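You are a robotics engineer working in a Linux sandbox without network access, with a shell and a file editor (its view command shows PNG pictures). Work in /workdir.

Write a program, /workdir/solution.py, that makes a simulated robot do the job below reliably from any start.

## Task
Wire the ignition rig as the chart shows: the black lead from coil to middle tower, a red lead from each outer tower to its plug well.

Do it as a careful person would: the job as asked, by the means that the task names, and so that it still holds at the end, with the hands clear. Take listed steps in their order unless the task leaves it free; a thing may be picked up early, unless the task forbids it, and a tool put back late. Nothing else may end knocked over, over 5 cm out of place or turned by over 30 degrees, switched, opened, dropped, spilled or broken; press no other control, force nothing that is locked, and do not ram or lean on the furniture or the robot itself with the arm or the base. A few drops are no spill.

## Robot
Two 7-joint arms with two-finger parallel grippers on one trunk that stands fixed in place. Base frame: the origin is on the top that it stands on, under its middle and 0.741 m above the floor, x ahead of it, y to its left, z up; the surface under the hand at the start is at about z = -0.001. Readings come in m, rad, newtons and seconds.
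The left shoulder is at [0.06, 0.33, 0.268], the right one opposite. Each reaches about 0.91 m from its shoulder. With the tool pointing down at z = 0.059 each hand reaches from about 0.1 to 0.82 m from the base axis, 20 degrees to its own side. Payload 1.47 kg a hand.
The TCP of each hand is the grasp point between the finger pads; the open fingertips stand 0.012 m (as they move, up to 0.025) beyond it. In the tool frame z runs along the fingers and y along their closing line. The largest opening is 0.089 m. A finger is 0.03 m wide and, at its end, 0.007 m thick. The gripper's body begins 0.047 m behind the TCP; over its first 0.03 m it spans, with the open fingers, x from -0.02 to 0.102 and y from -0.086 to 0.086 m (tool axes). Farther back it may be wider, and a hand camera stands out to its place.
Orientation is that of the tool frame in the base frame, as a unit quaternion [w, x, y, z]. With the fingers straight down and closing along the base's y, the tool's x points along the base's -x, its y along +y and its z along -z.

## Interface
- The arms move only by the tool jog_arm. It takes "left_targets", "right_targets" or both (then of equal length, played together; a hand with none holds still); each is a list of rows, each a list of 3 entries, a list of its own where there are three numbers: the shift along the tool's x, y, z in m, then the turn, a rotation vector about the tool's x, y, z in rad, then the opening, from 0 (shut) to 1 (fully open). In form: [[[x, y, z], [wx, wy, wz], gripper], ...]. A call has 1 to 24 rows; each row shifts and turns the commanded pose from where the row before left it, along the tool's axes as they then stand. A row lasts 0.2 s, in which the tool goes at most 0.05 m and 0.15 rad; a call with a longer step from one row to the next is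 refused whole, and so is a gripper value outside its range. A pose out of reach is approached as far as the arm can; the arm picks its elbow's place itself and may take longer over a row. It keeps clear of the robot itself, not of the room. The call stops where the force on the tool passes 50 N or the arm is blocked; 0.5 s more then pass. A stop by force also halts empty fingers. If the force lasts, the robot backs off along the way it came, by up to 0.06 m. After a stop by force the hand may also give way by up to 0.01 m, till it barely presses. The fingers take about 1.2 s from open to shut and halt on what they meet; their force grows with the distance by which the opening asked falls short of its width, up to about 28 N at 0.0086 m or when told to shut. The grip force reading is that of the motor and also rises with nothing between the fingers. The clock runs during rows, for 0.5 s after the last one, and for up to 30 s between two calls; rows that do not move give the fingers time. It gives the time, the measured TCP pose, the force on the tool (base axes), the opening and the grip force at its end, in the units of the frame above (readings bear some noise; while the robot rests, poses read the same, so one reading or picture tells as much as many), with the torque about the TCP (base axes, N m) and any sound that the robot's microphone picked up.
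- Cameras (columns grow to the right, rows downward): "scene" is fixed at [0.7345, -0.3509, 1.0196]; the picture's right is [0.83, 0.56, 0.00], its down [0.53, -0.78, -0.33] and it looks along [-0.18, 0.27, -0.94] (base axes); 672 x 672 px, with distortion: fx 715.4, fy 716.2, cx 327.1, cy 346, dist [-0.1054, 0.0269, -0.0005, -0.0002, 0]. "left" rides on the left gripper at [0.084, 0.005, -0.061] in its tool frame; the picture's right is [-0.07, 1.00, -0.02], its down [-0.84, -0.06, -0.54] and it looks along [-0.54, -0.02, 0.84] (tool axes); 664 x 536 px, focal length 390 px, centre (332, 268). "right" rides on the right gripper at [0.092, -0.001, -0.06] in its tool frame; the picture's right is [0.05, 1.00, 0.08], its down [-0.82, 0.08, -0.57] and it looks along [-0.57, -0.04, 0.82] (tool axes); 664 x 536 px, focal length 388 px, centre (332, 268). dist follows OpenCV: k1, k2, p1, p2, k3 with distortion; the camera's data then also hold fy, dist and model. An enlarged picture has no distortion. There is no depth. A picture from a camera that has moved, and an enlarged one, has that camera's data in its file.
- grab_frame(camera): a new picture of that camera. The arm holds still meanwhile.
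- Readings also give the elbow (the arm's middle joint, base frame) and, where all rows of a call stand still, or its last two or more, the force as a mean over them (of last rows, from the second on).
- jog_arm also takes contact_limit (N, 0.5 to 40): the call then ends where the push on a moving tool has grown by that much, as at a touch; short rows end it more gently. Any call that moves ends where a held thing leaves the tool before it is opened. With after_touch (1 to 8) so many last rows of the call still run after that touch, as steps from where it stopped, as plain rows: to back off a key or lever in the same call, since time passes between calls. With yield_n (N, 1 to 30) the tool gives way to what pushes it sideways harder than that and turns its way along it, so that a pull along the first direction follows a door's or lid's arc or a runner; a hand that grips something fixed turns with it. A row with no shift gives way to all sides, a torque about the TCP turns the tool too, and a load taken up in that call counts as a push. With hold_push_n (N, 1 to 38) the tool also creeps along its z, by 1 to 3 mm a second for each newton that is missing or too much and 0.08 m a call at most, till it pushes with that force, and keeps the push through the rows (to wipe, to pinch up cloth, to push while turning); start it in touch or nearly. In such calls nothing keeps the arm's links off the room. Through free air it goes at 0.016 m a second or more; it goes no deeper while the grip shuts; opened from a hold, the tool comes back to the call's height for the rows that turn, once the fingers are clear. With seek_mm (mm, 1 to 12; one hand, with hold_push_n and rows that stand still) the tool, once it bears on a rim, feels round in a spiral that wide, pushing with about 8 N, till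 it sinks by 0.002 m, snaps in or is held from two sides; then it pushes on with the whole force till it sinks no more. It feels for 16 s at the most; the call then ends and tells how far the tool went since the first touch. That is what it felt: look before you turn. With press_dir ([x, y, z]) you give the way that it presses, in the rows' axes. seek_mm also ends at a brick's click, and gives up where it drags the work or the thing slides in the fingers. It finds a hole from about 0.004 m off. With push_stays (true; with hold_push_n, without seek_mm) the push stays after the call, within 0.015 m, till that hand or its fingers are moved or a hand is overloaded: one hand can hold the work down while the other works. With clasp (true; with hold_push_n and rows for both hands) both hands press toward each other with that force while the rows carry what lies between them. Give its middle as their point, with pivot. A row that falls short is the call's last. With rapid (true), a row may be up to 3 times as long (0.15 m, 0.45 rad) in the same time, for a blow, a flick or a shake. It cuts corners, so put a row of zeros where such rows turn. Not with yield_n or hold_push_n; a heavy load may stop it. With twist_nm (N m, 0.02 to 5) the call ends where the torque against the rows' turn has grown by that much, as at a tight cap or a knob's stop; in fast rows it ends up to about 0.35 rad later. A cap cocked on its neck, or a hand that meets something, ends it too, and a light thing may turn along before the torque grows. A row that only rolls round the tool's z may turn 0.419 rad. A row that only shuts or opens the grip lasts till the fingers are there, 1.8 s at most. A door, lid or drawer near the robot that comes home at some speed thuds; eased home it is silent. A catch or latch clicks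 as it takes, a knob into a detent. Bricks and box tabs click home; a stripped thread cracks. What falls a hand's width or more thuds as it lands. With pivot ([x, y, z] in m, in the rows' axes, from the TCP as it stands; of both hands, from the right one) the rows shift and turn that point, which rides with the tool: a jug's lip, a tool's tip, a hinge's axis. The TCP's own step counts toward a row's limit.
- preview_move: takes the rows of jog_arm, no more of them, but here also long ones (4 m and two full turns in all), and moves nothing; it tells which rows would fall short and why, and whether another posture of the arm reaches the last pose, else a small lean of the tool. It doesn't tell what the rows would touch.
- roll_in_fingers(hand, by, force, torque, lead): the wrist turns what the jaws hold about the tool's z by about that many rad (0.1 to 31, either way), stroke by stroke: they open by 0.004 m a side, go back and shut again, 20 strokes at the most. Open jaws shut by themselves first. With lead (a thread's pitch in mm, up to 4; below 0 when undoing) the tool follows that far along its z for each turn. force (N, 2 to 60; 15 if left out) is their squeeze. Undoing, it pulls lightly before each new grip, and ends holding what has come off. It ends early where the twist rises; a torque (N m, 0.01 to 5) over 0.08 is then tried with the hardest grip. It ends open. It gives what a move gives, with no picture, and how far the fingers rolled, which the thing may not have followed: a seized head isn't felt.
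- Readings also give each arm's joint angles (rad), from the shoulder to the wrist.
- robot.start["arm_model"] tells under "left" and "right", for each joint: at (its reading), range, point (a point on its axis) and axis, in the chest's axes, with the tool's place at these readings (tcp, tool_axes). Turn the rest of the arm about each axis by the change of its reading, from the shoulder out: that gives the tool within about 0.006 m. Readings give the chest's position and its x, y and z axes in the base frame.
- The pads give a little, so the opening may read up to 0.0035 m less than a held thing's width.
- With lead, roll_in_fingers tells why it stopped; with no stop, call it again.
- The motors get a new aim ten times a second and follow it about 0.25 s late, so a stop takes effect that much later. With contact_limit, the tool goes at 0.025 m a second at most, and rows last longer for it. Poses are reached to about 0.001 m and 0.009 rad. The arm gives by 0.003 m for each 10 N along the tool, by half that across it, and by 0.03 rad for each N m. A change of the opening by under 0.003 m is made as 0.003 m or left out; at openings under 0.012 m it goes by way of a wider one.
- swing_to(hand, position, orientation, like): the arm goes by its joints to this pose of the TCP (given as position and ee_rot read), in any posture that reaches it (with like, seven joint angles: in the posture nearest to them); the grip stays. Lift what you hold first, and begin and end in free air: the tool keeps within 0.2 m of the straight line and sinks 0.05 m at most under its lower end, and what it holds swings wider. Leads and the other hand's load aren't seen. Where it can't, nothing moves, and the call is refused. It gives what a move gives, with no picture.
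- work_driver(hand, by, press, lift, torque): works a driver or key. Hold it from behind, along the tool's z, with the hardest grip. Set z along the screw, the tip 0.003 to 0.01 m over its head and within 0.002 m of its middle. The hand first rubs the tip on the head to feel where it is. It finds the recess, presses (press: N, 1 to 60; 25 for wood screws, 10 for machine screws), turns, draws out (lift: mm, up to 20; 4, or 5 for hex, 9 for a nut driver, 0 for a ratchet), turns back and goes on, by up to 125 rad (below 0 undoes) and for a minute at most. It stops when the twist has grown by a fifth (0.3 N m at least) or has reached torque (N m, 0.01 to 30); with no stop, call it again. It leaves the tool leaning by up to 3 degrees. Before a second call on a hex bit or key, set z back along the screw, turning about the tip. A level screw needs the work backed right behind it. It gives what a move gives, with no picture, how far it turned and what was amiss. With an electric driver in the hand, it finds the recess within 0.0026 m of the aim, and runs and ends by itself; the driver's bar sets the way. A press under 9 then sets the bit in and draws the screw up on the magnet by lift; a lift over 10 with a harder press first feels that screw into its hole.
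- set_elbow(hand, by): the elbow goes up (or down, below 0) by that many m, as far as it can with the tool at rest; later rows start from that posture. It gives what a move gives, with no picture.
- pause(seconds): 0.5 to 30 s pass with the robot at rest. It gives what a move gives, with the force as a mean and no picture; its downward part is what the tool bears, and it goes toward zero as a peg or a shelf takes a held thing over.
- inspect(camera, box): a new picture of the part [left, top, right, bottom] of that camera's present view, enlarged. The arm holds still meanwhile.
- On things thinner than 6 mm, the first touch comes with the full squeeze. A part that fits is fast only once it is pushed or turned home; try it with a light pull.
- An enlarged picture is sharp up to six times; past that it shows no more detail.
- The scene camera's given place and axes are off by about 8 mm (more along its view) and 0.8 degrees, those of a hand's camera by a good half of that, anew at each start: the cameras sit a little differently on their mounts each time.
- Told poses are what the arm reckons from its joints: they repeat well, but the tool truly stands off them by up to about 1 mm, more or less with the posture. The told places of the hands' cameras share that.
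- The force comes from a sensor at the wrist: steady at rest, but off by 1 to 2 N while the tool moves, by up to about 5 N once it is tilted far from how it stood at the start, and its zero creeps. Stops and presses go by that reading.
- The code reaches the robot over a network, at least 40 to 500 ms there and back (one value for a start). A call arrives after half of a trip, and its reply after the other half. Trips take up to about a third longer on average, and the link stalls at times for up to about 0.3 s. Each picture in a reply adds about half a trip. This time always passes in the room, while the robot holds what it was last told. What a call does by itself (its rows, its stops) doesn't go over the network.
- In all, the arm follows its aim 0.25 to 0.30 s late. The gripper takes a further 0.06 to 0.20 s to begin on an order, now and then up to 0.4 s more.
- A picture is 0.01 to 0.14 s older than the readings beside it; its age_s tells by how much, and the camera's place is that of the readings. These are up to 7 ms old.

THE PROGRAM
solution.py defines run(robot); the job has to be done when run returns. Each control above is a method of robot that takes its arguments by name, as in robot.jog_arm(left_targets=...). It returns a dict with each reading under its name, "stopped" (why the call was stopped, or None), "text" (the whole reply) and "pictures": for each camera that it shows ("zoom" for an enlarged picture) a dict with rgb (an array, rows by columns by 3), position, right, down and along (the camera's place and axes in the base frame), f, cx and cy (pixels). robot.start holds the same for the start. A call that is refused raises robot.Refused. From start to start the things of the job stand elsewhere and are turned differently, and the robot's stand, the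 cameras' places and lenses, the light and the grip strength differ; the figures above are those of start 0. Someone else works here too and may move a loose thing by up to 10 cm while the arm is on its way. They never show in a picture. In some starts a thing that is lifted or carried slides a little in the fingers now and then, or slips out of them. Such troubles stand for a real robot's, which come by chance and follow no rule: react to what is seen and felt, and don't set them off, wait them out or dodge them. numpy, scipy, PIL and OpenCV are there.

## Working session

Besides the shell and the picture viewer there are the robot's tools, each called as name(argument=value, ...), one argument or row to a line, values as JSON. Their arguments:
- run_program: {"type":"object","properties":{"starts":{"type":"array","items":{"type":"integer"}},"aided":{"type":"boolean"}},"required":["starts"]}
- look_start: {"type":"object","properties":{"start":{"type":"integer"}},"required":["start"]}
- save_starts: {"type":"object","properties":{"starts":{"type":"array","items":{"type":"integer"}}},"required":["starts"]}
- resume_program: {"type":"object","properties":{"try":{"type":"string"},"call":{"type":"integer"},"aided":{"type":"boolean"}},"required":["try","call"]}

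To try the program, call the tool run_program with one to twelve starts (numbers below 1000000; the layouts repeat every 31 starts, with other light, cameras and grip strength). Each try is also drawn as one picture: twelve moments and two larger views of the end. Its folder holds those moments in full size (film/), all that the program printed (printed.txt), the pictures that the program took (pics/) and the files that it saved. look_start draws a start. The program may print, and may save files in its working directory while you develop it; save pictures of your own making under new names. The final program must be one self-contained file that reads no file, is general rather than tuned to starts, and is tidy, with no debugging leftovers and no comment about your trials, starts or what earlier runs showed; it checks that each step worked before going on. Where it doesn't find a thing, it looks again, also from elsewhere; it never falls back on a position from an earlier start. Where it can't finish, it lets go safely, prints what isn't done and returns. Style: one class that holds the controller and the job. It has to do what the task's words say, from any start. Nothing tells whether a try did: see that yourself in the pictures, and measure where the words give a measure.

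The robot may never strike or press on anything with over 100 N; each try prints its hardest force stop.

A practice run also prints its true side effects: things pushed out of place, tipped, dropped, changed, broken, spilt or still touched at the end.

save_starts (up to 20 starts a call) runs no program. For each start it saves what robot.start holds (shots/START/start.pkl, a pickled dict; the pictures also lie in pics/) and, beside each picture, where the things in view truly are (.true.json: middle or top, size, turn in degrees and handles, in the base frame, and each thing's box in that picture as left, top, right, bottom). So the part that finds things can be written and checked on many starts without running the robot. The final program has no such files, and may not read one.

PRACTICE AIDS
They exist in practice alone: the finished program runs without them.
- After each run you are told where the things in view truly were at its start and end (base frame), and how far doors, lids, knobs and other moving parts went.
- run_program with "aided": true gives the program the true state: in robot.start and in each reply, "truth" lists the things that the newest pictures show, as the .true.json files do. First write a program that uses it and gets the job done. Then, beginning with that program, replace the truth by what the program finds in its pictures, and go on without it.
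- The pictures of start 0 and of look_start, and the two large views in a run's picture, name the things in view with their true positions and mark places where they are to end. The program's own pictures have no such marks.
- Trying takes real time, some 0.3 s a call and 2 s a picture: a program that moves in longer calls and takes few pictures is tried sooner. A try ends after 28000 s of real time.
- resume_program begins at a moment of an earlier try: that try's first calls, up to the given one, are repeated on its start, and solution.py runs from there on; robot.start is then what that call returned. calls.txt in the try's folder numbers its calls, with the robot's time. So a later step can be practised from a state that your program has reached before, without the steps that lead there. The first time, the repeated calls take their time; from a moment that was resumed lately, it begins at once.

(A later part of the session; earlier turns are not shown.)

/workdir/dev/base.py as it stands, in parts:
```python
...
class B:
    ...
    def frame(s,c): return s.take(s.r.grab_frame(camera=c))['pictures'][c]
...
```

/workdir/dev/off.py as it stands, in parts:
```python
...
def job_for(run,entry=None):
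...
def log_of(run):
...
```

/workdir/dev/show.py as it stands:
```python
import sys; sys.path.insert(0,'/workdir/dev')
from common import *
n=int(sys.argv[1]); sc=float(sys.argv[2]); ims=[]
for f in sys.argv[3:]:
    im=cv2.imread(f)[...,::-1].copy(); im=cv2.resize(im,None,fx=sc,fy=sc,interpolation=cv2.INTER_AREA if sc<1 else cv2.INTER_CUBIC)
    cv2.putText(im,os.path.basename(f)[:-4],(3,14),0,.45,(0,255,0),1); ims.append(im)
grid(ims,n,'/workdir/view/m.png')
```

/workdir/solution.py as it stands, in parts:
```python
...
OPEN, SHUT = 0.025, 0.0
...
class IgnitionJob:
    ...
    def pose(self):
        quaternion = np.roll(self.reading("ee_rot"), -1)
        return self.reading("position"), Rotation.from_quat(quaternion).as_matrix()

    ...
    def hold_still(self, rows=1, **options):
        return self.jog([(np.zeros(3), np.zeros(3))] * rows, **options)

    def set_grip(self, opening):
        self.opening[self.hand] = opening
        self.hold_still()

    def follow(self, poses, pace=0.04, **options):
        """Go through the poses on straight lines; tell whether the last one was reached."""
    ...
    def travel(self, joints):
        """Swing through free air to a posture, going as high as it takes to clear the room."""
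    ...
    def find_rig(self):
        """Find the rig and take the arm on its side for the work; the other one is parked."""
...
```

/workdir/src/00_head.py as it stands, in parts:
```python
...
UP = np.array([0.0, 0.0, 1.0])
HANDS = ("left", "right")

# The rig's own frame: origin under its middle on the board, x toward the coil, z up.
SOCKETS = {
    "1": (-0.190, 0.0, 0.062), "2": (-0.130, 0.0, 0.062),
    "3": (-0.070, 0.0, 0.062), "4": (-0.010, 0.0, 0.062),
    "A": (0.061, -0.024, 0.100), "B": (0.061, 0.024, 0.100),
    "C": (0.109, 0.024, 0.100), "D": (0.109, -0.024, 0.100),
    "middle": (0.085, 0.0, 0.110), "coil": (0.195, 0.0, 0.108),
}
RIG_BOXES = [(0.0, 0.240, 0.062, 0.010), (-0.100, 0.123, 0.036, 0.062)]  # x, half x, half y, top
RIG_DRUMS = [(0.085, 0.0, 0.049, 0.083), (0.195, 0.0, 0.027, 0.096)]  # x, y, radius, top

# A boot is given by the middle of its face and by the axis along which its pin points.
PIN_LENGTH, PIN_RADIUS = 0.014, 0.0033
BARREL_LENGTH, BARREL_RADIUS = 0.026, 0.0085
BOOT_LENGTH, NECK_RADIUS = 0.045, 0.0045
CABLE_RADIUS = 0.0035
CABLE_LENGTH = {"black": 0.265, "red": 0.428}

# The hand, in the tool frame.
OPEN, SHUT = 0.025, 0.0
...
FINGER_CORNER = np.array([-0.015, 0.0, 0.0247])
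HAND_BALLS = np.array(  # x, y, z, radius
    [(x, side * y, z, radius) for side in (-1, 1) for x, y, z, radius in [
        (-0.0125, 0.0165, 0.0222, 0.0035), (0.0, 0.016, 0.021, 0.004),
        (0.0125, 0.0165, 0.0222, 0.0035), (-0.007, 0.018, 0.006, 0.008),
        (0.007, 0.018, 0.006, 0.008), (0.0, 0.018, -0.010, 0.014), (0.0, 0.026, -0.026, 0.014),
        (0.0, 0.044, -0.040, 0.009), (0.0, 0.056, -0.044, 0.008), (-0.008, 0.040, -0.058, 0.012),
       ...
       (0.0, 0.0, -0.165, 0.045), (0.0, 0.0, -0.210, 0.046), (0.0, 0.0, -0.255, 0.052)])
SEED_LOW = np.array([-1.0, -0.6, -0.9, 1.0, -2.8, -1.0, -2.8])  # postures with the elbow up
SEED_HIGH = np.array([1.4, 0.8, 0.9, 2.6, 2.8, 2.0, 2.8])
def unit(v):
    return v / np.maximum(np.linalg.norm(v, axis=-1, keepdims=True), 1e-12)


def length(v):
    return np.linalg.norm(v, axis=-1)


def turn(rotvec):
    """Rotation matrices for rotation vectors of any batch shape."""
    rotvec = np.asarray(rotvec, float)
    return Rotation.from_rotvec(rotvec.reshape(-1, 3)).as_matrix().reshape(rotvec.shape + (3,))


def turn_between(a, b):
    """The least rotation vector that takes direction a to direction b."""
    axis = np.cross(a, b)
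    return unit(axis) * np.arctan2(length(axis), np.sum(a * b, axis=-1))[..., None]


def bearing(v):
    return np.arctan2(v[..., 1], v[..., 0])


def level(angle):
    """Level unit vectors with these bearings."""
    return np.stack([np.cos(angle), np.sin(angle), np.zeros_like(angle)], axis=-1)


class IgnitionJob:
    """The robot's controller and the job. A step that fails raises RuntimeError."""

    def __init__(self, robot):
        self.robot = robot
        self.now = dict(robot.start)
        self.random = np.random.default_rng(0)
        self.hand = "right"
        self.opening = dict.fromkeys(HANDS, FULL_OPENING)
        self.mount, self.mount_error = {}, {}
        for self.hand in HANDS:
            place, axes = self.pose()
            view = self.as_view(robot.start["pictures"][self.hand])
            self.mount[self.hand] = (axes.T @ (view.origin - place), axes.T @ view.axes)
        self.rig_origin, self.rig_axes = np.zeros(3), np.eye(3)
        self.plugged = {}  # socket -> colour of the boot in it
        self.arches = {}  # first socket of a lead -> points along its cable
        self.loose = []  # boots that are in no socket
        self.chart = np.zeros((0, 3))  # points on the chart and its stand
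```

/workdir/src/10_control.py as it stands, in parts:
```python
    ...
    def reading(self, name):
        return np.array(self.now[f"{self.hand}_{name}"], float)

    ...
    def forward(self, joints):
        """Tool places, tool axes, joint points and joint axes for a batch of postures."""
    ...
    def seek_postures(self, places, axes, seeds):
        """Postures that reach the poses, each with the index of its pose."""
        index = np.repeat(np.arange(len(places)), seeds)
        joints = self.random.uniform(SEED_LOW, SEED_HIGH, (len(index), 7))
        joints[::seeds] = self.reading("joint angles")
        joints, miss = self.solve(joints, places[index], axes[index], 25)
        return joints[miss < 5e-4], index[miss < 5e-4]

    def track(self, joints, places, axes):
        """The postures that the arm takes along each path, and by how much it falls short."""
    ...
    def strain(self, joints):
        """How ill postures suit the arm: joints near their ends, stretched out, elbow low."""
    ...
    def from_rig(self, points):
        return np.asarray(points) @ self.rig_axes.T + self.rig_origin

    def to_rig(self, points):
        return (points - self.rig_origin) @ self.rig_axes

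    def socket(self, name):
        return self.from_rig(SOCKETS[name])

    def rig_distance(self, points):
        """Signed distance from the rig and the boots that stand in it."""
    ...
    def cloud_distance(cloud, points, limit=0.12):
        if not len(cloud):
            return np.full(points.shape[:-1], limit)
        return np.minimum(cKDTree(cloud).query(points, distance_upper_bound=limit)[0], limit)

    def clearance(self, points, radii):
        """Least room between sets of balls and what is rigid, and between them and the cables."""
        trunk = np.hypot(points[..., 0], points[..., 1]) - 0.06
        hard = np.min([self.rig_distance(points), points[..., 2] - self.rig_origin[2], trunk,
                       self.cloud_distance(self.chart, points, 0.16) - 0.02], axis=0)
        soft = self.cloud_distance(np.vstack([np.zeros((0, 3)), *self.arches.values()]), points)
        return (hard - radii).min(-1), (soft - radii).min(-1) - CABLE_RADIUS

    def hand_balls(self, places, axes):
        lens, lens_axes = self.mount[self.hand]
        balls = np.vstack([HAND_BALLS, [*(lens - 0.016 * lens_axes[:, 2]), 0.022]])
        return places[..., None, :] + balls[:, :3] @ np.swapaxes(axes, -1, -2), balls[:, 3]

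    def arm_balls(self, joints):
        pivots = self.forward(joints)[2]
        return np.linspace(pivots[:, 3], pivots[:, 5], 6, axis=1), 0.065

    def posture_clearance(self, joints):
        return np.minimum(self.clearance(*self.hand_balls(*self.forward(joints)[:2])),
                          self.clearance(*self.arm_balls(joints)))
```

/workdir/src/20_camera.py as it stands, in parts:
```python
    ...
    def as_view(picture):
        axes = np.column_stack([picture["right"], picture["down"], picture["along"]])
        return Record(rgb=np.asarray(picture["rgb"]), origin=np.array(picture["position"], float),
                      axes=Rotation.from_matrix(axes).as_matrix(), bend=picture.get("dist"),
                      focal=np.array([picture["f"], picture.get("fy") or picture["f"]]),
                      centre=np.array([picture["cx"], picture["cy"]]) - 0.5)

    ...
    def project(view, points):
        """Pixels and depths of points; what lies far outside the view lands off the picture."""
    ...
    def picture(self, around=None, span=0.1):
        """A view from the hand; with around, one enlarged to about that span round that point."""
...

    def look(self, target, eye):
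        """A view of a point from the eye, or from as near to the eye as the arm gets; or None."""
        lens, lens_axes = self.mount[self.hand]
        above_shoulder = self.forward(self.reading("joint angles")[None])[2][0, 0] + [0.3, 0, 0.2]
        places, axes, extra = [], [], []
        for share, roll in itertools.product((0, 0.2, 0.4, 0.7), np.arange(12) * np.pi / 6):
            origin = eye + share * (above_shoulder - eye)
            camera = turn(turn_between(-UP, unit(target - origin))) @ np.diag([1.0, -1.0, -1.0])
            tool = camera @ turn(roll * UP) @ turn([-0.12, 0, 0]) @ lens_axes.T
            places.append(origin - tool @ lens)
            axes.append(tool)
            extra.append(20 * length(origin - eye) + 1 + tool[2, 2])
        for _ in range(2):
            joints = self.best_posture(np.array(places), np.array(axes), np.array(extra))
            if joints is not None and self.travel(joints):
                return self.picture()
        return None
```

View /workdir/view/m.png

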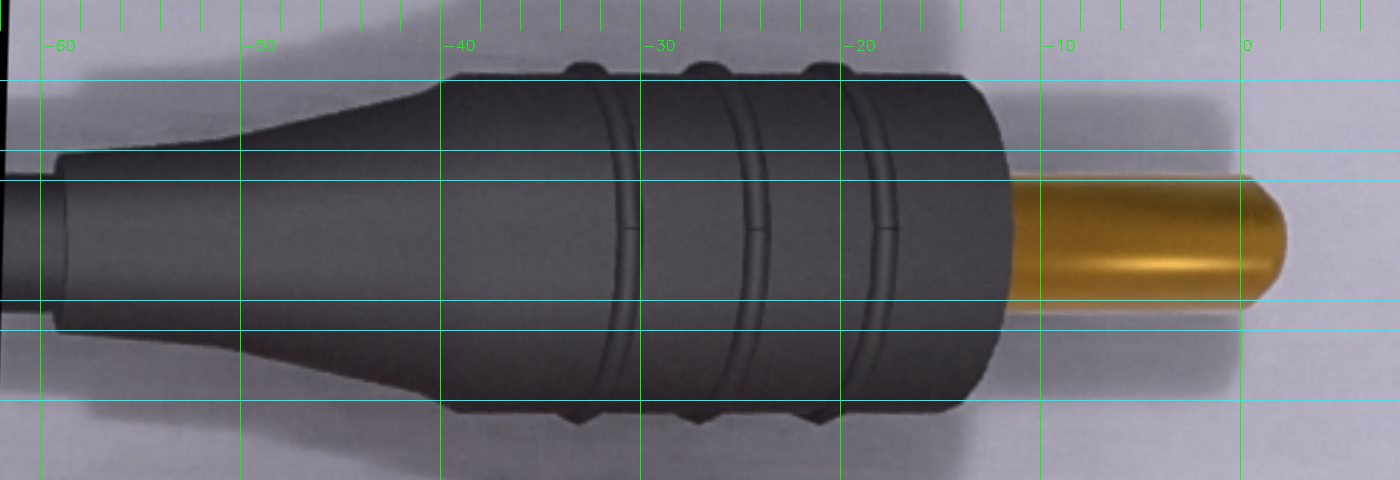

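```bash
cd /workdir && python - <<'EOF'
import re
p='src/00_head.py'; s=open(p).read()
a=s.index('SOCKETS = {'); b=s.index('# The hand, in the tool frame.')
s=s[:a]+'''SOCKETS = {
    "1": (-0.190, 0.0, 0.064), "2": (-0.130, 0.0, 0.064),
    "3": (-0.070, 0.0, 0.064), "4": (-0.010, 0.0, 0.064),
    "A": (0.061, -0.024, 0.102), "B": (0.061, 0.024, 0.102),
    "C": (0.109, 0.024, 0.102), "D": (0.109, -0.024, 0.102),
    "middle": (0.085, 0.0, 0.112), "coil": (0.195, 0.0, 0.106),
}
RIG_BOXES = [(0.0, 0.240, 0.062, 0.010), (-0.100, 0.123, 0.036, 0.064)]  # x, half x, half y, top
RIG_DRUMS = [(0.085, 0.0, 0.049, 0.085), (0.195, 0.0, 0.027, 0.094)]  # x, y, radius, top

# A boot is given by the middle of its face and by the axis along which its pin points.
PIN_LENGTH, PIN_RADIUS = 0.016, 0.0034
BARREL_LENGTH, BARREL_RADIUS = 0.024, 0.0085
BOOT_LENGTH = 0.044
CABLE_RADIUS = 0.0035
CABLE_LENGTH = {"black": 0.261, "red": 0.424}

'''+s[b:]
s=s.replace('''SEED_LOW =''','''GRIPS = [  # the pin's lean toward the tool's z, how far the fingers pass the boot's axis, cost
    (0.35, 0.0065, 1.0), (0.60, 0.0065, 1.5), (0.85, 0.0065, 1.0), (1.00, 0.0065, 0.6),
    (1.10, 0.0065, 0.5), (0.60, 0.014, 0.2), (0.80, 0.013, 0.0), (0.95, 0.012, 0.0)]
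SEED_LOW =''')
open(p,'w').write(s)

p='src/10_control.py'; s=open(p).read()
a=s.index('    def clearance(self'); 
s=s[:a]+'''    def clearance(self, points, radii):
        """The room between balls and what is rigid, and between them and the standing cables."""
        trunk = np.hypot(points[..., 0], points[..., 1]) - 0.06
        hard = np.min([self.rig_distance(points), points[..., 2] - self.rig_origin[2], trunk,
                       self.cloud_distance(self.chart, points, 0.16) - 0.02], axis=0)
        soft = self.cloud_distance(np.vstack([np.zeros((0, 3)), *self.arches.values()]), points)
        return np.array([hard - radii, soft - radii - CABLE_RADIUS])

    def hand_balls(self, places, axes):
        lens, lens_axes = self.mount[self.hand]
        balls = np.vstack([HAND_BALLS, [*(lens - 0.016 * lens_axes[:, 2]), 0.022]])
        return places[..., None, :] + balls[:, :3] @ np.swapaxes(axes, -1, -2), balls[:, 3]

    def arm_balls(self, joints):
        pivots = self.forward(joints)[2]
        return np.linspace(pivots[:, 3], pivots[:, 5], 6, axis=1), 0.065

    def posture_clearance(self, joints):
        return np.minimum(self.clearance(*self.hand_balls(*self.forward(joints)[:2])).min(-1),
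                          self.clearance(*self.arm_balls(joints)).min(-1))

    def crowding(self, points, radii, wanted):
        """The cost of sets of balls that have less room than wanted."""
        hard, soft = self.clearance(points, radii)
        lack = np.maximum(1 - hard / wanted, 0).max(-1)
        return 4 * lack ** 2 + BARRED * (lack > 0.75) + 60 * np.maximum(0.006 - soft, 0).max(-1)

    def hand_crowding(self, places, axes, margin=0.0015):
        """The farther a part of the hand is from the fingertips, the more room it is given."""
        points, radii = self.hand_balls(places, axes)
        behind = 0.022 - self.hand_balls(np.zeros(3), np.eye(3))[0][:, 2]
        return self.crowding(points, radii, np.minimum(margin + 0.15 * behind, 0.03))
'''
open(p,'w').write(s)
p='src/00_head.py'; s=open(p).read()
s=s.replace('HANDS = ("left", "right")\n','HANDS = ("left", "right")\nBARRED = 100.0  # a cost that rules a choice out\n')
s=s.replace('''class IgnitionJob:''','''def wrapped(angle):
    return (angle + np.pi) % (2 * np.pi) - np.pi


def excess(value, limit):
    return np.maximum(value - limit, 0)


class IgnitionJob:''')
open(p,'w').write(s)
EOF
cat > src/60_plan.py <<'EOF'
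    # ---------------------------------------------------------------- planning

    @staticmethod
    def grip(lean, depth):
        """A held boot in the tool frame: its face, and its axes (toward the hand, across, pin)."""
        axes = turn([0, np.pi / 2 - lean, 0])
        toward_hand = FINGER_CORNER @ axes[:, 0] + depth
        along_pin = FINGER_CORNER * [-1, 1, 1] @ axes[:, 2] + FACE_LEAD
        return Record(face=axes @ [toward_hand, 0, along_pin], axes=axes)

    @staticmethod
    def tool_pose(grip, face, axes):
        """The tool's pose that gives a held boot this face and these axes."""
        tool = axes @ grip.axes.T
        return face - tool @ grip.face, tool

    @staticmethod
    def upright(side):
        """The axes of a boot that is held pin down with the hand at this bearing from it."""
        return turn(np.asarray(side)[..., None] * UP) @ np.diag([1.0, -1.0, -1.0])

    def shoulder(self):
        return self.forward(self.reading("joint angles")[None])[2][0, 1]

    def pose_cost(self, place, axes):
        """The cost of a pose at a boot, with the way in along the fingers and the arm's reach."""
        wrist = place - 0.247 * axes[..., 2]
        return (self.hand_crowding(place, axes) + 60 * excess(length(wrist - self.shoulder()), 0.58)
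                + self.hand_crowding(place - 0.5 * STAND_OFF * axes[..., 2], axes) / 2
                + self.hand_crowding(place - STAND_OFF * axes[..., 2], axes) / 2)

    def routes(self, boot, name):
        """Ways for a boot's face: up, along its lead, by some point at some height, to the socket."""
        goal, floor = self.socket(name), self.rig_origin[2]
        outward = unit((boot.face - boot.other_end) * [1, 1, 0])
        across = np.cross(UP, unit((goal - boot.face) * [1, 1, 0]))
        hauls = (0.0, -0.05, -0.11) if boot.tied else (-0.12, -0.05, 0.02, 0.09, 0.16)
        routes = []
        for haul, aside, rise in itertools.product(hauls, (0, 0.07, -0.07, 0.14, -0.14),
                                                   (0.045, 0.08, 0.12, 0.22)):
            start = boot.face + haul * outward
            keys = np.array([boot.face, boot.face + 0.025 * UP, start,
                             (start + goal) / 2 + aside * across, goal])
            keys[2:, 2] = max(goal[2] + rise, boot.face[2] + 0.025, floor + 0.11)
            routes.append(keys)
        return np.einsum("sk,rkx->rsx", ROUTE_STEPS, routes)

    def cable_cost(self, boot, routes):
        """What the routes do to the lead, and the bearing of its cable from the held boot."""
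        reach = CABLE_LENGTH[boot.colour] + 2 * BOOT_LENGTH - 0.12 * SWING_STEPS
        end, bearings, cost = np.tile(boot.other_end, (len(routes), 1)), [], 0
        for face, span in zip(routes.transpose(1, 0, 2), reach):
            gap = (face - end) * [1, 1, 0]
            if boot.tied:
                cost += 100 * excess(length(face - end), span - 0.05)
            else:
                slack = np.sqrt(np.maximum(span ** 2 - (face - end)[:, 2] ** 2, 0.1 ** 2))
                end = end + unit(gap) * excess(length(gap), slack)[:, None]
            bearings.append(bearing(-gap))
        if not boot.tied:
            away = length((end - self.shoulder())[:, :2])
            span = length((end - routes[:, -1])[:, :2])
            cost += (60 * excess(0.06, self.rig_distance(end)) + 15 * excess(abs(away - 0.5), 0.08)
                     + 15 * excess(abs(span - 0.2), 0.04))
        cost += 3 * length(np.diff(routes, axis=1)).sum(1) + 8 * excess(routes[:, -1, 2], 0.2)
        return cost, np.unwrap(np.transpose(bearings))

    def options(self, boot, name, count, scatter):
        """Promising ways to grip a boot and carry it to a socket, judged by the hand alone."""
        rolls = np.radians(np.r_[np.arange(-180, 180, 15), -8, 8])
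        top = bearing(boot.axis)
        lying = turn(turn_between(-UP, boot.axis))
        sides = np.radians(np.arange(0, 360, 15)) + bearing(self.rig_axes[:, 0])
        grips = [self.grip(lean, depth) for lean, depth, _ in GRIPS]
        take = np.array([self.pose_cost(*self.tool_pose(grip, boot.face, lying @ self.upright(top + rolls)))
                         for grip in grips]) + np.array(GRIPS)[:, 2:]
        put = np.array([self.pose_cost(*self.tool_pose(grip, self.socket(name), self.upright(sides)))
                        for grip in grips])
        g, r, s = np.nonzero(take[:, :, None] + put[:, None] < BARRED)
        routes = self.routes(boot, name)
        route_cost, cable = self.cable_cost(boot, routes)
        # The hand turns about the boot the way that never takes it across the boot's own cable.
        first = (top + rolls[r, None] - cable[:, 0]) % (2 * np.pi)
        last = (sides[s, None] - cable[:, -1]) % (2 * np.pi)
        swept = cable[:, -1] - cable[:, 0]
        spin = last - first + swept
        nearest = np.max([abs(first + share * spin - (cable[:, k] - cable[:, 0]) - np.pi)
                          for k, share in enumerate(SPIN_STEPS)], axis=0)
        cost = ((take[g, r] + put[g, s])[:, None] + route_cost + 5 * excess(nearest, 1.6) ** 2
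                + 0.25 * abs(spin) + (0.3 if boot.tied else 0.1) * (spin - 2 * swept) ** 2)
        order = np.argsort(cost - scatter * self.random.gumbel(size=cost.shape), axis=None)
        options = []
        for k, way in zip(*np.unravel_index(order[:count], cost.shape)):
            faces = routes[way] + ROUTE_STEPS[:, -1:] * 0.04 * level(sides[s[k]])
            axes = (turn(SPIN_STEPS[:, None] * spin[k, way] * UP)
                    @ turn((1 - SWING_STEPS[:, None]) * turn_between(-UP, boot.axis))
                    @ self.upright(top + rolls[r[k]]))
            faces = np.vstack([faces, self.socket(name) + np.outer([HOVER, 0], UP)])
            axes = np.concatenate([axes, axes[[-1, -1]]])
            places, tools = self.tool_pose(grips[g[k]], faces, axes)
            options.append(Record(boot=boot, socket=name, grip=grips[g[k]], side=sides[s[k]],
                                  faces=faces, pins=axes[..., 2], places=places, axes=tools,
                                  cost=cost[k, way]))
        return options

    def plan(self, choices):
        """The best way to do one of the (boot, socket, cost) choices with this arm, or None."""
        best = None
        for scatter in (0.5, 1.5, 4.0):
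            options = []
            for boot, name, extra in choices:
                for option in self.options(boot, name, 400, scatter):
                    option.cost += extra
                    options.append(option)
            if not options:
                return None
            places, axes, faces, pins, cost = (np.array([getattr(option, key) for option in options])
                                               for key in ("places", "axes", "faces", "pins", "cost"))
            body = faces[:, 2:-2, None] + pins[:, 2:-2, None] * np.linspace(0.008, -0.1, 7)[:, None]
            cost += (self.hand_crowding(places[:, 2:-2], axes[:, 2:-2], 0.015).max(1)
                     + self.crowding(body, BARREL_RADIUS, 0.015).max(1))
            kept = np.argsort(cost - scatter * self.random.gumbel(size=len(cost)))[:80]
            ready, index = self.seek_postures(places[kept, 0] - STAND_OFF * axes[kept, 0, :, 2],
                                              axes[kept, 0], 8)
            if not len(ready):
                continue
            index = kept[index]
            postures, miss = self.track(ready, places[index], axes[index])
            flat = postures.reshape(-1, 7)
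            toil = (self.strain(flat) + self.crowding(*self.arm_balls(flat), 0.04)).reshape(miss.shape)
            jump = np.abs(np.diff(postures, axis=1)).max((1, 2))
            total = (cost[index] + toil.max(1) + toil[:, -1] + 3 * excess(jump, 0.6)
                     + BARRED * (miss.max(1) > 0.002))
            if total.min() < (best.cost if best else BARRED):
                best = options[index[total.argmin()]]
                best.cost, best.ready = total.min(), ready[total.argmin()]
                best.postures = postures[total.argmin()]
            if best and best.cost < cost.min() + 2:
                break
        return best

EOF
python - <<'EOF'
p='/workdir/src/00_head.py'; s=open(p).read()
s=s.replace('''SEED_LOW =''','''FACE_LEAD = 0.003  # a held boot's face stands this far ahead of the fingers
STAND_OFF = 0.06  # the hand comes at a boot from this far back
HOVER = 0.028  # a carried boot's face stops this high over its socket

# A carry in steps: the weights of its five key points, and how far the boot has swung and spun.
STEPS = np.r_[0, np.linspace(1, 4, 13)]
ROUTE_STEPS = np.maximum(1 - abs(STEPS[:, None] - np.arange(5)), 0)
SWING_STEPS = np.interp(STEPS, [1, 2], [0, 1])
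SPIN_STEPS = np.interp(STEPS, [1.25, 3.5], [0, 1])
SEED_LOW =''')
open(p,'w').write(s)
EOF
cat > dev/tplan.py <<'EOF'
from off import *
import time
def lying(j,n,u,other,colour):
    f=j.from_rig((u+np.sign(u-other)*.012,n,.0085)); o=j.from_rig((other-np.sign(u-other)*.012,n,.0085))
    return Record(colour=colour,face=f,axis=unit(f-o),other_end=o,tied=None)
def desc(j,p):
    if p is None: return print(None)
    yaw=bearing(j.rig_axes[:,0])
    print(p.socket,'boot',j.to_rig(p.boot.face)*1000,'cost %.2f'%p.cost,'lean %.0f'%np.degrees(np.arcsin(p.grip.axes[2,2])),'side %.0f'%np.degrees(wrapped(p.side-yaw)),'keys',(j.to_rig(p.faces[[5,9,13]])*1000).round().tolist(),'rollz %.2f'%p.axes[0][2,1]); print('   ',p.ready,p.postures[-1])
if __name__=='__main__':
  for r in ['010_start1','010_start2','010_start12','010_start15']:
    L=log_of(r); j=job_for(r,L[-1]); print(r,j.rig_origin,j.shoulder())
    for name in('coil','middle'):
      for u in(-.16,.16):
        t=time.time(); desc(j,j.plan([(lying(j,.096,u,-u,'black'),name,0)])); print('   t',round(time.time()-t,1))
EOF
cd dev && python tplan.py
```

```text
010_start1 [ 0.539 -0.26   0.003] [ 0.06  -0.33   0.268]
None
   t 0.0
None
   t 1.0
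None
   t 0.0
None
   t 1.0
010_start2 [0.531 0.21  0.01 ] [0.06  0.33  0.268]
None
   t 0.0
coil boot [172.   96.    8.5] cost 9.27 lean 20 side 75 keys [[52.0, 96.0, 151.0], [192.0, 64.0, 151.0], [205.0, 39.0, 151.0]] rollz -0.00
    [ 2.45  -0.539 -1.893  2.169 -0.373  1.15  -2.414] [ 1.282  0.211 -0.221  2.393 -0.757  1.572 -0.425]
   t 0.8
None
   t 0.0
middle boot [172.   96.    8.5] cost 7.55 lean 20 side 60 keys [[122.0, 96.0, 157.0], [104.0, 48.0, 157.0], [105.0, 35.0, 157.0]] rollz -0.00
    [ 2.421 -0.592 -1.851  2.164 -0.427  1.171 -2.37 ] [ 1.06   0.215 -0.166  2.376 -1.119  1.395 -0.547]
   t 0.3
010_start12 [ 0.526 -0.352  0.009] [ 0.06  -0.33   0.268]
None
   t 0.0
None
   t 1.0
None
   t 0.0
None
   t 1.0
010_start15 [ 0.575 -0.225  0.008] [ 0.06  -0.33   0.268]
None
   t 0.0
None
   t 0.9
None
   t 0.0
None
   t 0.9
```

```bash
cd /workdir/dev && cat > t2.py <<'EOF'
from tplan import *
r='010_start1'; L=log_of(r); j=job_for(r,L[-1])
B=j.hand_balls(np.zeros(3),np.eye(3))[0]
for u in(-.16,.16):
  b=lying(j,.096,u,-u,'black')
  for lean in(0,.17,.35,.6,.85,1,1.1):
    out=[]
    for roll in(0,8,15,25):
      depth=.0065-.018*np.sin(np.radians(roll))
      g=j.grip(lean,depth); W=turn(turn_between(-UP,b.axis))@j.upright(bearing(b.axis)+np.radians(roll)*np.sign(u))
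      h=j.clearance(*j.hand_balls(*j.tool_pose(g,b.face,W)))[0]; h[B[:,2]>0.01]=1
      out.append('%d:%5.1f@%s'%(roll,h.min()*1000,(B[h.argmin()]*1000).round().astype(int).tolist()))
    print(u,lean,*out)
EOF
python t2.py; cat handm.py | head -30; ls ../view
```

```text
-0.16 0 0: -0.2@[0, -56, -44] 8: 12.6@[-7, 18, 6] 15: 12.1@[-7, 18, 6] 25: 10.8@[-7, 18, 6]
-0.16 0.17 0:  1.2@[0, -56, -44] 8: 13.6@[-7, 18, 6] 15: 13.2@[-7, 18, 6] 25: 11.8@[-7, 18, 6]
-0.16 0.35 0:  0.7@[0, -56, -44] 8: 14.1@[0, -56, -44] 15: 13.7@[-7, 18, 6] 25: 12.3@[-7, 18, 6]
-0.16 0.6 0: -2.9@[0, -56, -44] 8: 10.3@[0, -56, -44] 15: 13.3@[-7, 18, 6] 25: 12.0@[-7, 18, 6]
-0.16 0.85 0: -4.0@[0, -56, -44] 8:  4.7@[0, -56, -44] 15: 11.8@[-7, 18, 6] 25: 10.5@[-7, 18, 6]
-0.16 1 0: -4.0@[0, -56, -44] 8:  2.9@[0, -56, -44] 15: 10.3@[-7, 18, 6] 25:  9.2@[-7, 18, 6]
-0.16 1.1 0: -4.0@[0, -56, -44] 8:  2.2@[0, -56, -44] 15:  9.0@[0, -56, -44] 25:  8.0@[-7, 18, 6]
0.16 0 0: 11.2@[7, 18, 6] 8: 12.6@[-7, -18, 6] 15: 12.1@[-7, -18, 6] 25: 10.8@[-7, -18, 6]
0.16 0.17 0: 11.9@[-7, 18, 6] 8: 13.6@[-7, -18, 6] 15: 13.2@[-7, -18, 6] 25: 11.8@[-7, -18, 6]
0.16 0.35 0:  4.2@[0, 56, -44] 8: 11.0@[0, 56, -44] 15: 13.7@[-7, -18, 6] 25: 12.3@[-7, -18, 6]
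0.16 0.6 0: -5.3@[0, 56, -44] 8:  2.0@[0, 56, -44] 15:  9.9@[0, 56, -44] 25: 12.0@[-7, -18, 6]
0.16 0.85 0:-11.1@[0, 56, -44] 8: -4.1@[0, 56, -44] 15:  3.4@[0, 56, -44] 25: 10.5@[-7, -18, 6]
0.16 1 0:-13.1@[0, 56, -44] 8: -6.7@[0, 56, -44] 15:  0.2@[0, 56, -44] 25:  9.2@[-7, -18, 6]
0.16 1.1 0:-13.9@[0, 56, -44] 8: -8.1@[0, 56, -44] 15: -1.7@[0, 56, -44] 25:  8.0@[-7, -18, 6]
from common import *
from base import *
def balls():
    B=[]
    for y in(-1,1):
        B+=[(x,y*.0155,.0215,.004) for x in(-.0115,0,.0115)]
        B+=[(x,y*.019,z,.009) for x in(-.007,.007) for z in(.006,-.008)]
        B+=[(0,y*.024,-.024,.016),(0,y*.044,-.038,.009),(0,y*.06,-.042,.008),(0,y*.054,-.058,.008)]
        B+=[(0,y*.026,-.073,.028),(0,y*.02,-.1,.035),(0,y*.014,-.13,.039)]
    B+=[(0,0,-.07,.026),(-.045,0,-.1,.024),(0,0,-.165,.043),(0,0,-.21,.046),(0,0,-.255,.05),(.065,0,-.105,.016)]
    return np.array(B)
P=np.array([.55,-.3,.27]); p0=load(1)['pictures']['scene']; d=p0['position']-P; d[2]=0; d=unit(d)
rp=load(1)['pictures']['right']; R0=np.diag([-1,1,-1.]); cam=R0@(rp['position']-load(1)['right_position']); al=R0@rp['along']; print(cam,al)
ims=[]
k=Kin(load(1),'right')
for f,x in zip(sorted(glob.glob('../runs/009_start1/pics/*zoom.png')),(d,np.cross(UP,d),-d,-d)):
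    p=pic(f); R=tool(x,0); im=p['rgb'].copy()
    Bs=np.vstack([balls(),[*(cam-al*.012),.024]])
    L=[(P+R@b[:3],b[3]) for b in Bs]
    if len(ims)==3:
        J=k.fk([1.864, -0.307, -1.653, 1.855, -0.319, 1.274, -2.443])[2][0]; L+=[(j,.06) for j in J]
    for Q,r in L:
        q=project(p,Q); cv2.circle(im,tuple(q.astype(int)),int(r*p['f']/((Q-p['position'])@p['along'])),(0,255,0),1)
    ims.append(cv2.resize(im,None,fx=.74,fy=.74,interpolation=cv2.INTER_AREA))
grid(ims,4,'../view/m.png')
all.py
m.png
m1.png
m2.png
m3.png
```

```bash
cd /workdir && python dev/show.py 2 0.9 runs/009_start1/pics/0{05,07,10,11}_zoom.png
```

```text
(no output)
```

View /workdir/view/m.png

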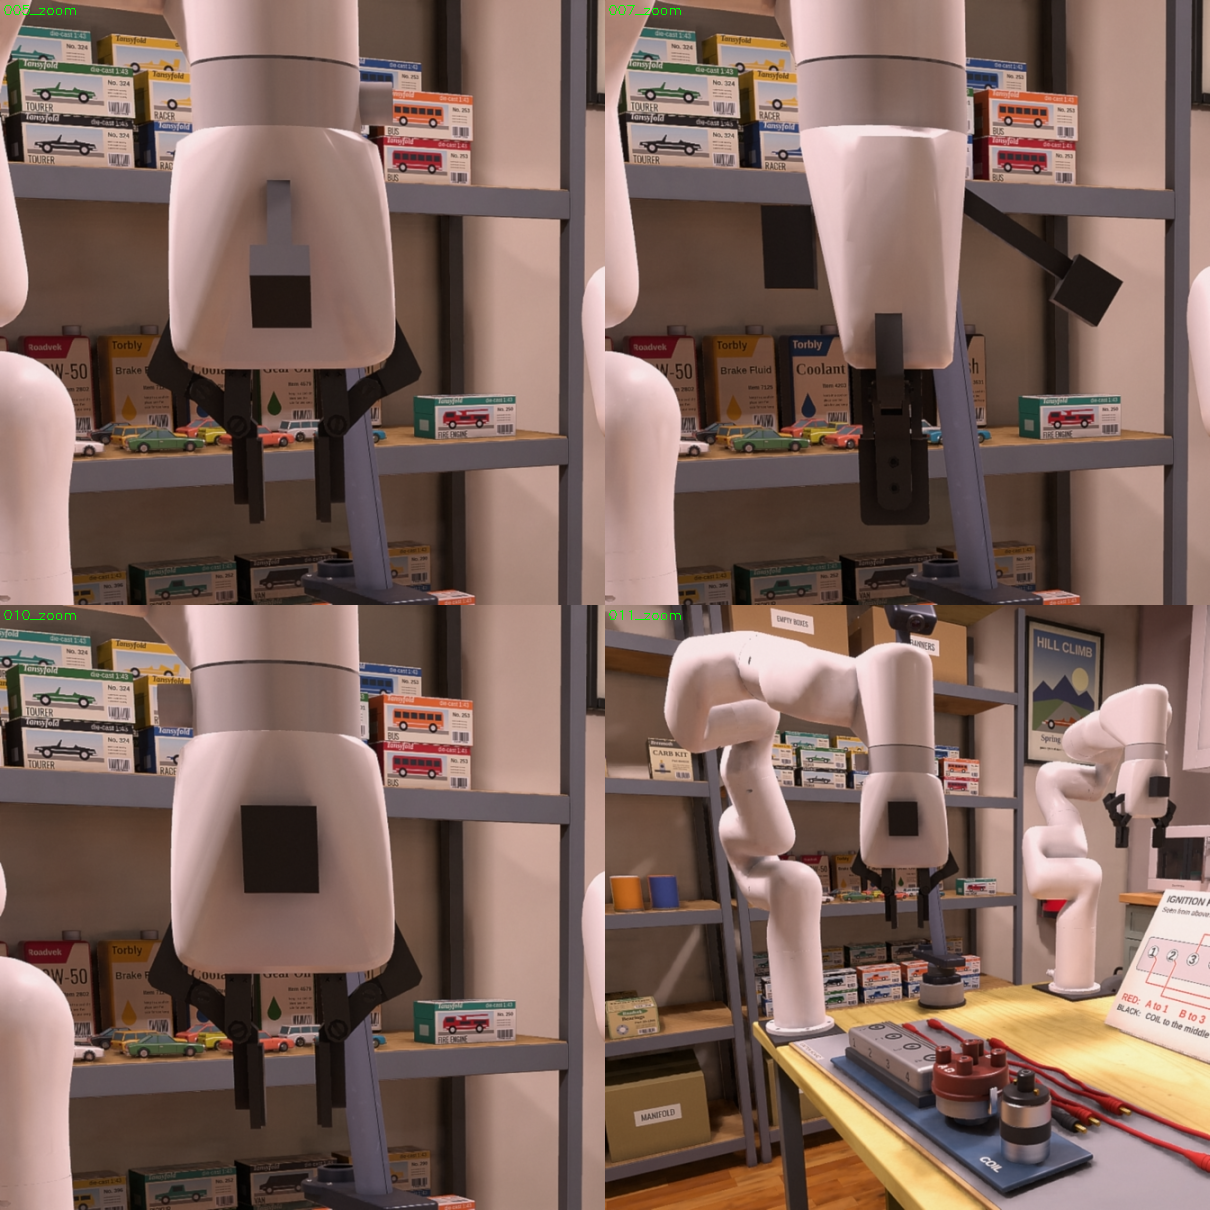

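```bash
cd /workdir && python - <<'EOF'
p='src/00_head.py'; s=open(p).read()
a=s.index('GRIPS = ['); b=s.index('FACE_LEAD =')
s=s[:a]+'''GRIPS = [  # the pin's lean toward the tool's z, how far the fingers pass its axis, the hand's roll
    *itertools.product((0.0, 0.15, 0.35, 0.6, 0.8, 0.95), (0.004, 0.0065, 0.013), [0.0]),
    *itertools.product((0.0, 0.15, 0.35), (0.004, 0.0065, 0.013), [np.pi]),
    (1.1, 0.004, 0.0), (1.1, 0.0065, 0.0)]
'''+s[b:]
open(p,'w').write(s)
p='src/60_plan.py'; s=open(p).read()
a=s.index('    def grip('); b=s.index('    @staticmethod\n    def tool_pose')
s=s[:a]+'''    def grip(lean, depth, roll):
        """A held boot in the tool frame: its face, and its axes (toward the hand, across, pin)."""
        axes = turn([0, np.pi / 2 - lean, 0])
        toward_hand = FINGER_CORNER @ axes[:, 0] + depth
        along_pin = FINGER_CORNER * [-1, 1, 1] @ axes[:, 2] + FACE_LEAD
        axes = turn(roll * UP) @ axes
        face = axes @ [toward_hand, 0, along_pin]
        x, _, z = (face - np.linspace(0, BARREL_LENGTH)[:, None] * axes[:, 2]).T
        between_pads = np.mean((abs(x) < abs(FINGER_CORNER[0])) & (z < FINGER_CORNER[2]))
        return Record(face=face, axes=axes, cost=2 * (1 - between_pads) + 300 * excess(0.007, depth))

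'''+s[b:]
s=s.replace('''        wrist = place - 0.247 * axes[..., 2]
        return (self.hand_crowding(place, axes) + 60 * excess(length(wrist - self.shoulder()), 0.58)
''','''        x, y, z = np.einsum("...i,...ij->j...", self.shoulder() - place, axes)
        to_wrist = np.hypot(np.hypot(x, y) - 0.076, z + 0.247)
        return (self.hand_crowding(place, axes) + 60 * excess(abs(to_wrist - 0.41), 0.17)
                + BARRED * (to_wrist > 0.65)
''')
s=s.replace('grips = [self.grip(lean, depth) for lean, depth, _ in GRIPS]','grips = [self.grip(*grip) for grip in GRIPS]')
s=s.replace('''                         for grip in grips]) + np.array(GRIPS)[:, 2:]''','''                         + grip.cost for grip in grips])''')
s=s.replace('''        g, r, s = np.nonzero(take[:, :, None] + put[:, None] < BARRED)
''','''        both = take[:, :, None] + put[:, None]
        g, r, s = np.nonzero(both < min(BARRED, np.partition(both, 3000, axis=None)[3000]))
''')
open(p,'w').write(s)
p='dev/tplan.py'; s=open(p).read()
s=s.replace("'side %.0f'","'flip' if p.grip.axes[0,2]<0 else '','gc %.1f'%p.grip.cost,'side %.0f'")
open(p,'w').write(s)
EOF
cd dev; python tplan.py | grep -v '^    \['
```

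```text
010_start1 [ 0.539 -0.26   0.003] [ 0.06  -0.33   0.268]
coil boot [-172.    96.     8.5] cost 8.28 lean 20  gc 2.6 side -105 keys [[-52.0, 96.0, 186.0], [71.0, 48.0, 186.0], [185.0, -39.0, 186.0]] rollz -0.14
   t 1.2
None
   t 1.0
middle boot [-172.    96.     8.5] cost 7.17 lean 20  gc 2.6 side -90 keys [[-52.0, 96.0, 192.0], [16.0, 48.0, 192.0], [85.0, -40.0, 192.0]] rollz -0.14
   t 0.8
None
   t 1.0
010_start2 [0.531 0.21  0.01 ] [0.06  0.33  0.268]
None
   t 1.1
coil boot [172.   96.    8.5] cost 7.73 lean 9  gc 0.4 side 75 keys [[52.0, 96.0, 186.0], [192.0, 64.0, 186.0], [205.0, 39.0, 186.0]] rollz -0.00
   t 1.1
middle boot [-172.    96.     8.5] cost 15.23 lean 54  gc 2.3 side -45 keys [[-52.0, 96.0, 192.0], [-32.0, -83.0, 192.0], [113.0, -28.0, 192.0]] rollz -0.14
   t 1.1
middle boot [172.   96.    8.5] cost 3.79 lean 9  gc 0.4 side 45 keys [[122.0, 96.0, 157.0], [104.0, 48.0, 157.0], [113.0, 28.0, 157.0]] rollz -0.00
   t 0.4
010_start12 [ 0.526 -0.352  0.009] [ 0.06  -0.33   0.268]
coil boot [-172.    96.     8.5] cost 10.00 lean 34  gc 2.7 side -120 keys [[-52.0, 96.0, 151.0], [72.0, 48.0, 151.0], [175.0, -35.0, 151.0]] rollz -0.14
   t 1.1
None
   t 1.0
middle boot [-172.    96.     8.5] cost 7.45 lean 9 flip gc 1.4 side 135 keys [[-52.0, 96.0, 157.0], [16.0, 48.0, 157.0], [57.0, 28.0, 157.0]] rollz 0.14
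   t 0.4
None
   t 1.0
010_start15 [ 0.575 -0.225  0.008] [ 0.06  -0.33   0.268]
coil boot [-172.    96.     8.5] cost 9.15 lean 34  gc 2.7 side -135 keys [[-52.0, 96.0, 186.0], [54.0, -20.0, 186.0], [167.0, -28.0, 186.0]] rollz -0.14
   t 1.1
None
   t 1.0
middle boot [-172.    96.     8.5] cost 8.85 lean 34  gc 2.7 side -180 keys [[-52.0, 96.0, 192.0], [17.0, 48.0, 192.0], [45.0, 0.0, 192.0]] rollz -0.14
   t 1.1
None
   t 1.0
```

```bash
cd /workdir && cat > src/70_act.py <<'EOF'
    # ---------------------------------------------------------------- handling a boot

    def holds_boot(self):
        return 0.0135 < self.reading("grip_width") < 0.0195 and self.opening[self.hand] == SHUT

    def pick(self, plan):
        """Look at the boot once more from close by, and grip it where it is now."""
        if not self.travel(plan.ready):
            return False
        boot = self.confirm(plan.boot)
        if boot is None:
            return False
        held = turn(turn_between(plan.boot.axis, boot.axis)) @ plan.axes[0] @ plan.grip.axes
        place, axes = self.tool_pose(plan.grip, boot.face, held)
        self.follow([(place - 0.025 * axes[:, 2], axes)], pace=0.015)
        self.follow([(place, axes)], pace=0.005, contact_limit=9)
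        if length(self.pose()[0] - place) > 0.003:
            return False
        self.set_grip(SHUT)
        return self.holds_boot()

    def carry(self, plan):
        poses = list(zip(plan.places, plan.axes))
        return all(self.follow(part, pace=0.025) and self.holds_boot()
                   for part in (poses[1:6], poses[6:-1]))

    def press(self, name, seek):
        """Push the held boot down, feeling for the hole first; tell whether it clicked."""
        down = (self.pose()[1].T @ -UP).tolist()
        feel = {"seek_mm": seek} if seek else {}
        reply = self.hold_still(24 if seek else 10, hold_push_n=37, press_dir=down, **feel)
        return "snap" in str(reply.get("heard"))

    def plug(self, plan):
        """Set the pin on its socket and press the boot home."""
        goal = self.socket(plan.socket)
        grip = self.gauge(plan.grip, plan.boot.colour)
        for height in (PIN_LENGTH + 0.004,):
            self.follow([self.tool_pose(grip, goal + height * UP, self.upright(plan.side))], pace=0.01)
        return self.press(plan.socket, 5)

    def let_go(self):
        """Open the fingers and draw the hand back along them."""
        self.set_grip(OPEN)
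        place, axes = self.pose()
        return self.follow([(place - STAND_OFF * axes[:, 2] + 0.005 * UP, axes)], pace=0.015)

EOF
python - <<'EOF'
p='/workdir/src/20_camera.py'; s=open(p).read()
s=s.replace('''    def look(self, target, eye):
        """A view of a point from the eye, or from as near to the eye as the arm gets; or None."""''','''    def look(self, target, eye, wide=np.zeros(3)):
        """A view of a point from as near to the eye as the arm gets, its rows along wide; or None."""''')
s=s.replace('''            extra.append(20 * length(origin - eye) + 1 + tool[2, 2])''','''            extra.append(20 * length(origin - eye) + 1 + tool[2, 2] - 3 * abs(tool[:, 1] @ wide))''')
open(p,'w').write(s)
EOF
cat > dev/harness.py <<'EOF'


# ======================= development harness =======================
import pickle, time
class Dev(IgnitionJob):
    def __init__(self, robot):
        self.log=[]; self.t0=time.time(); self.tag='start'; self.ncall=0; self.out=open('say.txt','w')
        pickle.dump(dict(robot.start),open('start.pkl','wb'))
        super().__init__(robot)
    def say(self,*a):
        print(f"[{self.ncall} t={self.now['t']:.0f} r={time.time()-self.t0:.0f} c={time.process_time():.0f}]",*a,file=self.out,flush=True)
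    def call(self, control, **k):
        try: o=super().call(control,**k)
        except self.robot.Refused as e:
            self.say('REFUSED',control,e); raise
        self.ncall+=1
        if o.get('stopped') or o.get('heard'): self.say(control,'STOP' if o.get('stopped') else '',str(o.get('stopped'))[:110],'| heard',o.get('heard'),'F',self.reading('contact_force'),'at',self.rr(self.pose()[0]))
        if control=='swing_to' and np.abs(self.reading('joint angles')-k['like']).max()>.35: self.say('SWING DIFFERS',np.round(k['like'],2),self.reading('joint angles'))
        for name,p in (o.get('pictures') or {}).items():
            self.log.append(dict(call=self.ncall,tag=self.tag,name=name,cam=k.get('camera'),pic={a:b for a,b in p.items() if a!='rgb'},truth=o.get('truth'),pose=self.pose(),q=self.reading('joint angles'),width=float(self.reading('grip_width')),state=self.state()))
        return o
    def note(self,kind,**k): self.log.append(dict(kind=kind,call=self.ncall,pose=self.pose(),q=self.reading('joint angles'),width=float(self.reading('grip_width')),state=self.state(),**k))
    def mm(self,v): return np.round(np.asarray(v)*1000,1).tolist()
    def rr(self,v): return np.round(self.to_rig(v)*1000).astype(int).tolist()
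    def state(self):
        return pickle.dumps({k:v for k,v in vars(self).items() if k not in('robot','now','log','t0','tag','ncall','out','views')})
    def dump(self):
        pickle.dump(self.log,open('log.pkl','wb'))
    def scene(self,P=None,size=.6):
        tag,self.tag=self.tag,'scene'
        v=self.as_view(self.robot.start['pictures']['scene']); H,W=v.rgb.shape[:2]
        q,d=self.project(v,self.from_rig((0,.05,.12)) if P is None else P); r=min(size/2*v.focal[0]/d,H/2-1,W/2-1); q=np.clip(q,r,np.array([W,H])-r)
        o=self.call('inspect',camera='scene',box=[int(x) for x in(q[0]-r,q[1]-r,q[0]+r,q[1]+r)]); self.tag=tag; return o
    def calibrate(self):
        self.tag='calib'; ok=super().calibrate()
        self.say('calib',ok,self.hand,self.mm(self.rig_origin),round(np.degrees(bearing(self.rig_axes[:,0])),2),self.mm(self.mount_error.get(self.hand,0)))
        t=[x for l in self.log for x in (l.get('truth') or []) if x['name']=='ignition rig']
        if t: self.say('  rig err',self.mm(self.rig_origin-[*t[0]['centre'][:2],t[0]['foot_top_z'][0]]))
        return ok
    def true_boot(self,P):
        t=[x for x in self.now.get('truth') or [] if 'boot' in x['name']]
        return min(t,key=lambda x:length(x['centre']-P)) if t else None
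    def plan(self,choices):
        self.note('plan',choices=choices); p=super().plan(choices)
        if p is None: self.say('NO PLAN',self.hand); return p
        self.say('PLAN',self.hand,p.boot.colour,'->',p.socket,'boot',self.rr(p.boot.face),'tied',p.boot.tied,'cost %.1f'%p.cost,'lean %.0f'%np.degrees(np.arcsin(p.grip.axes[2,2])),'flip' if p.grip.axes[0,2]<0 else '','gc %.1f'%p.grip.cost,'side %.0f'%np.degrees(wrapped(p.side-bearing(self.rig_axes[:,0]))),'keys',self.rr(p.faces[[5,9,13]]))
        return p
    def pick(self,plan):
        self.tag='pick'; ok=super().pick(plan); self.say('pick',ok,self.reading('grip_width'),self.reading('grasp_force')); return ok
    def carry(self,plan):
        self.tag='carry'; ok=super().carry(plan); self.say('carry',ok,self.reading('grip_width'),'dq %.2f'%abs(self.reading('joint angles')-plan.postures[-2]).max()); return ok
    def plug(self,plan):
        self.tag='plug'; self.note('plug',plan=plan); ok=super().plug(plan); p,R=self.pose()
        self.say('plug',ok,'nominal face off',self.mm((p+R@plan.grip.face-self.socket(plan.socket))@self.upright(plan.side))); return ok
EOF
cat > dev/run_first.py <<'EOF'
class D2(Dev):
    def confirm(self,boot):
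        self.tag='confirm'; self.picture(boot.face-.012*boot.axis,.1); return boot
    def gauge(self,grip,colour):
        self.tag='gauge'; p,R=self.pose(); self.picture(p+R@grip.face-.008*R@grip.axes[:,2],.065)
        self.inhand(grip); self.scene(p,.15)
        return grip
    def inhand(self,grip):
        p,R=self.pose(); t=self.true_boot(p)
        if t: self.say('  in hand off',self.mm((R.T@(t['centre']-p)-grip.face)@grip.axes+[0,0,.012]),'tilt',t['tilt'],self.rr(np.array(t['centre'])))
    def survey0(self):
        self.tag='survey'
        for eye in[(-.16,.1,.46),(-.1,.33,.38),(.1,.33,.38),(.16,.1,.46)]:
            v=self.look(self.from_rig((eye[0]*.3,.1,.06)),self.from_rig(eye),self.rig_axes[:,0]); self.say('eye',v and self.rr(v.origin))
        self.say([(x['name'][0],self.rr(np.array(x['centre'])),x['tilt']) for x in self.now['truth'] if 'boot' in x['name']])
    def lying(self,n,u,other,colour):
        f=self.from_rig((u+np.sign(u-other)*.012,n,.0085)); o=self.from_rig((other-np.sign(u-other)*.012,n,.0085))
        return Record(colour=colour,face=f,axis=unit(f-o),other_end=o,tied=None)
    def one(self,choices):
        p=self.plan(choices)
        if p and self.pick(p) and self.carry(p):
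            if self.plug(p): self.plugged[p.socket]=p.boot.colour
            self.scene(self.pose()[0],.15); self.inhand(p.grip)
        self.let_go(); self.scene(); self.survey0(); self.dump()
def run(robot):
    j=D2(robot)
    try:
        j.find_rig()
        j.chart=j.from_rig(np.array([*itertools.product(np.arange(-.3,.22,.03),[.48,.55],np.arange(0,.27,.03))]))
        j.survey0()
        j.one([(j.lying(.096,u,-u,'black'),'middle',0) for u in(-.16,.16)])
        j.arches['middle']=j.socket('middle')+np.linspace(.04,.15,10)[:,None]*UP
        j.one([(j.lying(.204,-.155,.325,'red'),'2',0),(j.lying(.204,.325,-.155,'red'),'2',0)])
    finally: j.dump()
EOF
cat src/*.py dev/harness.py dev/run_first.py > solution.py
```

```text
(no output)
```

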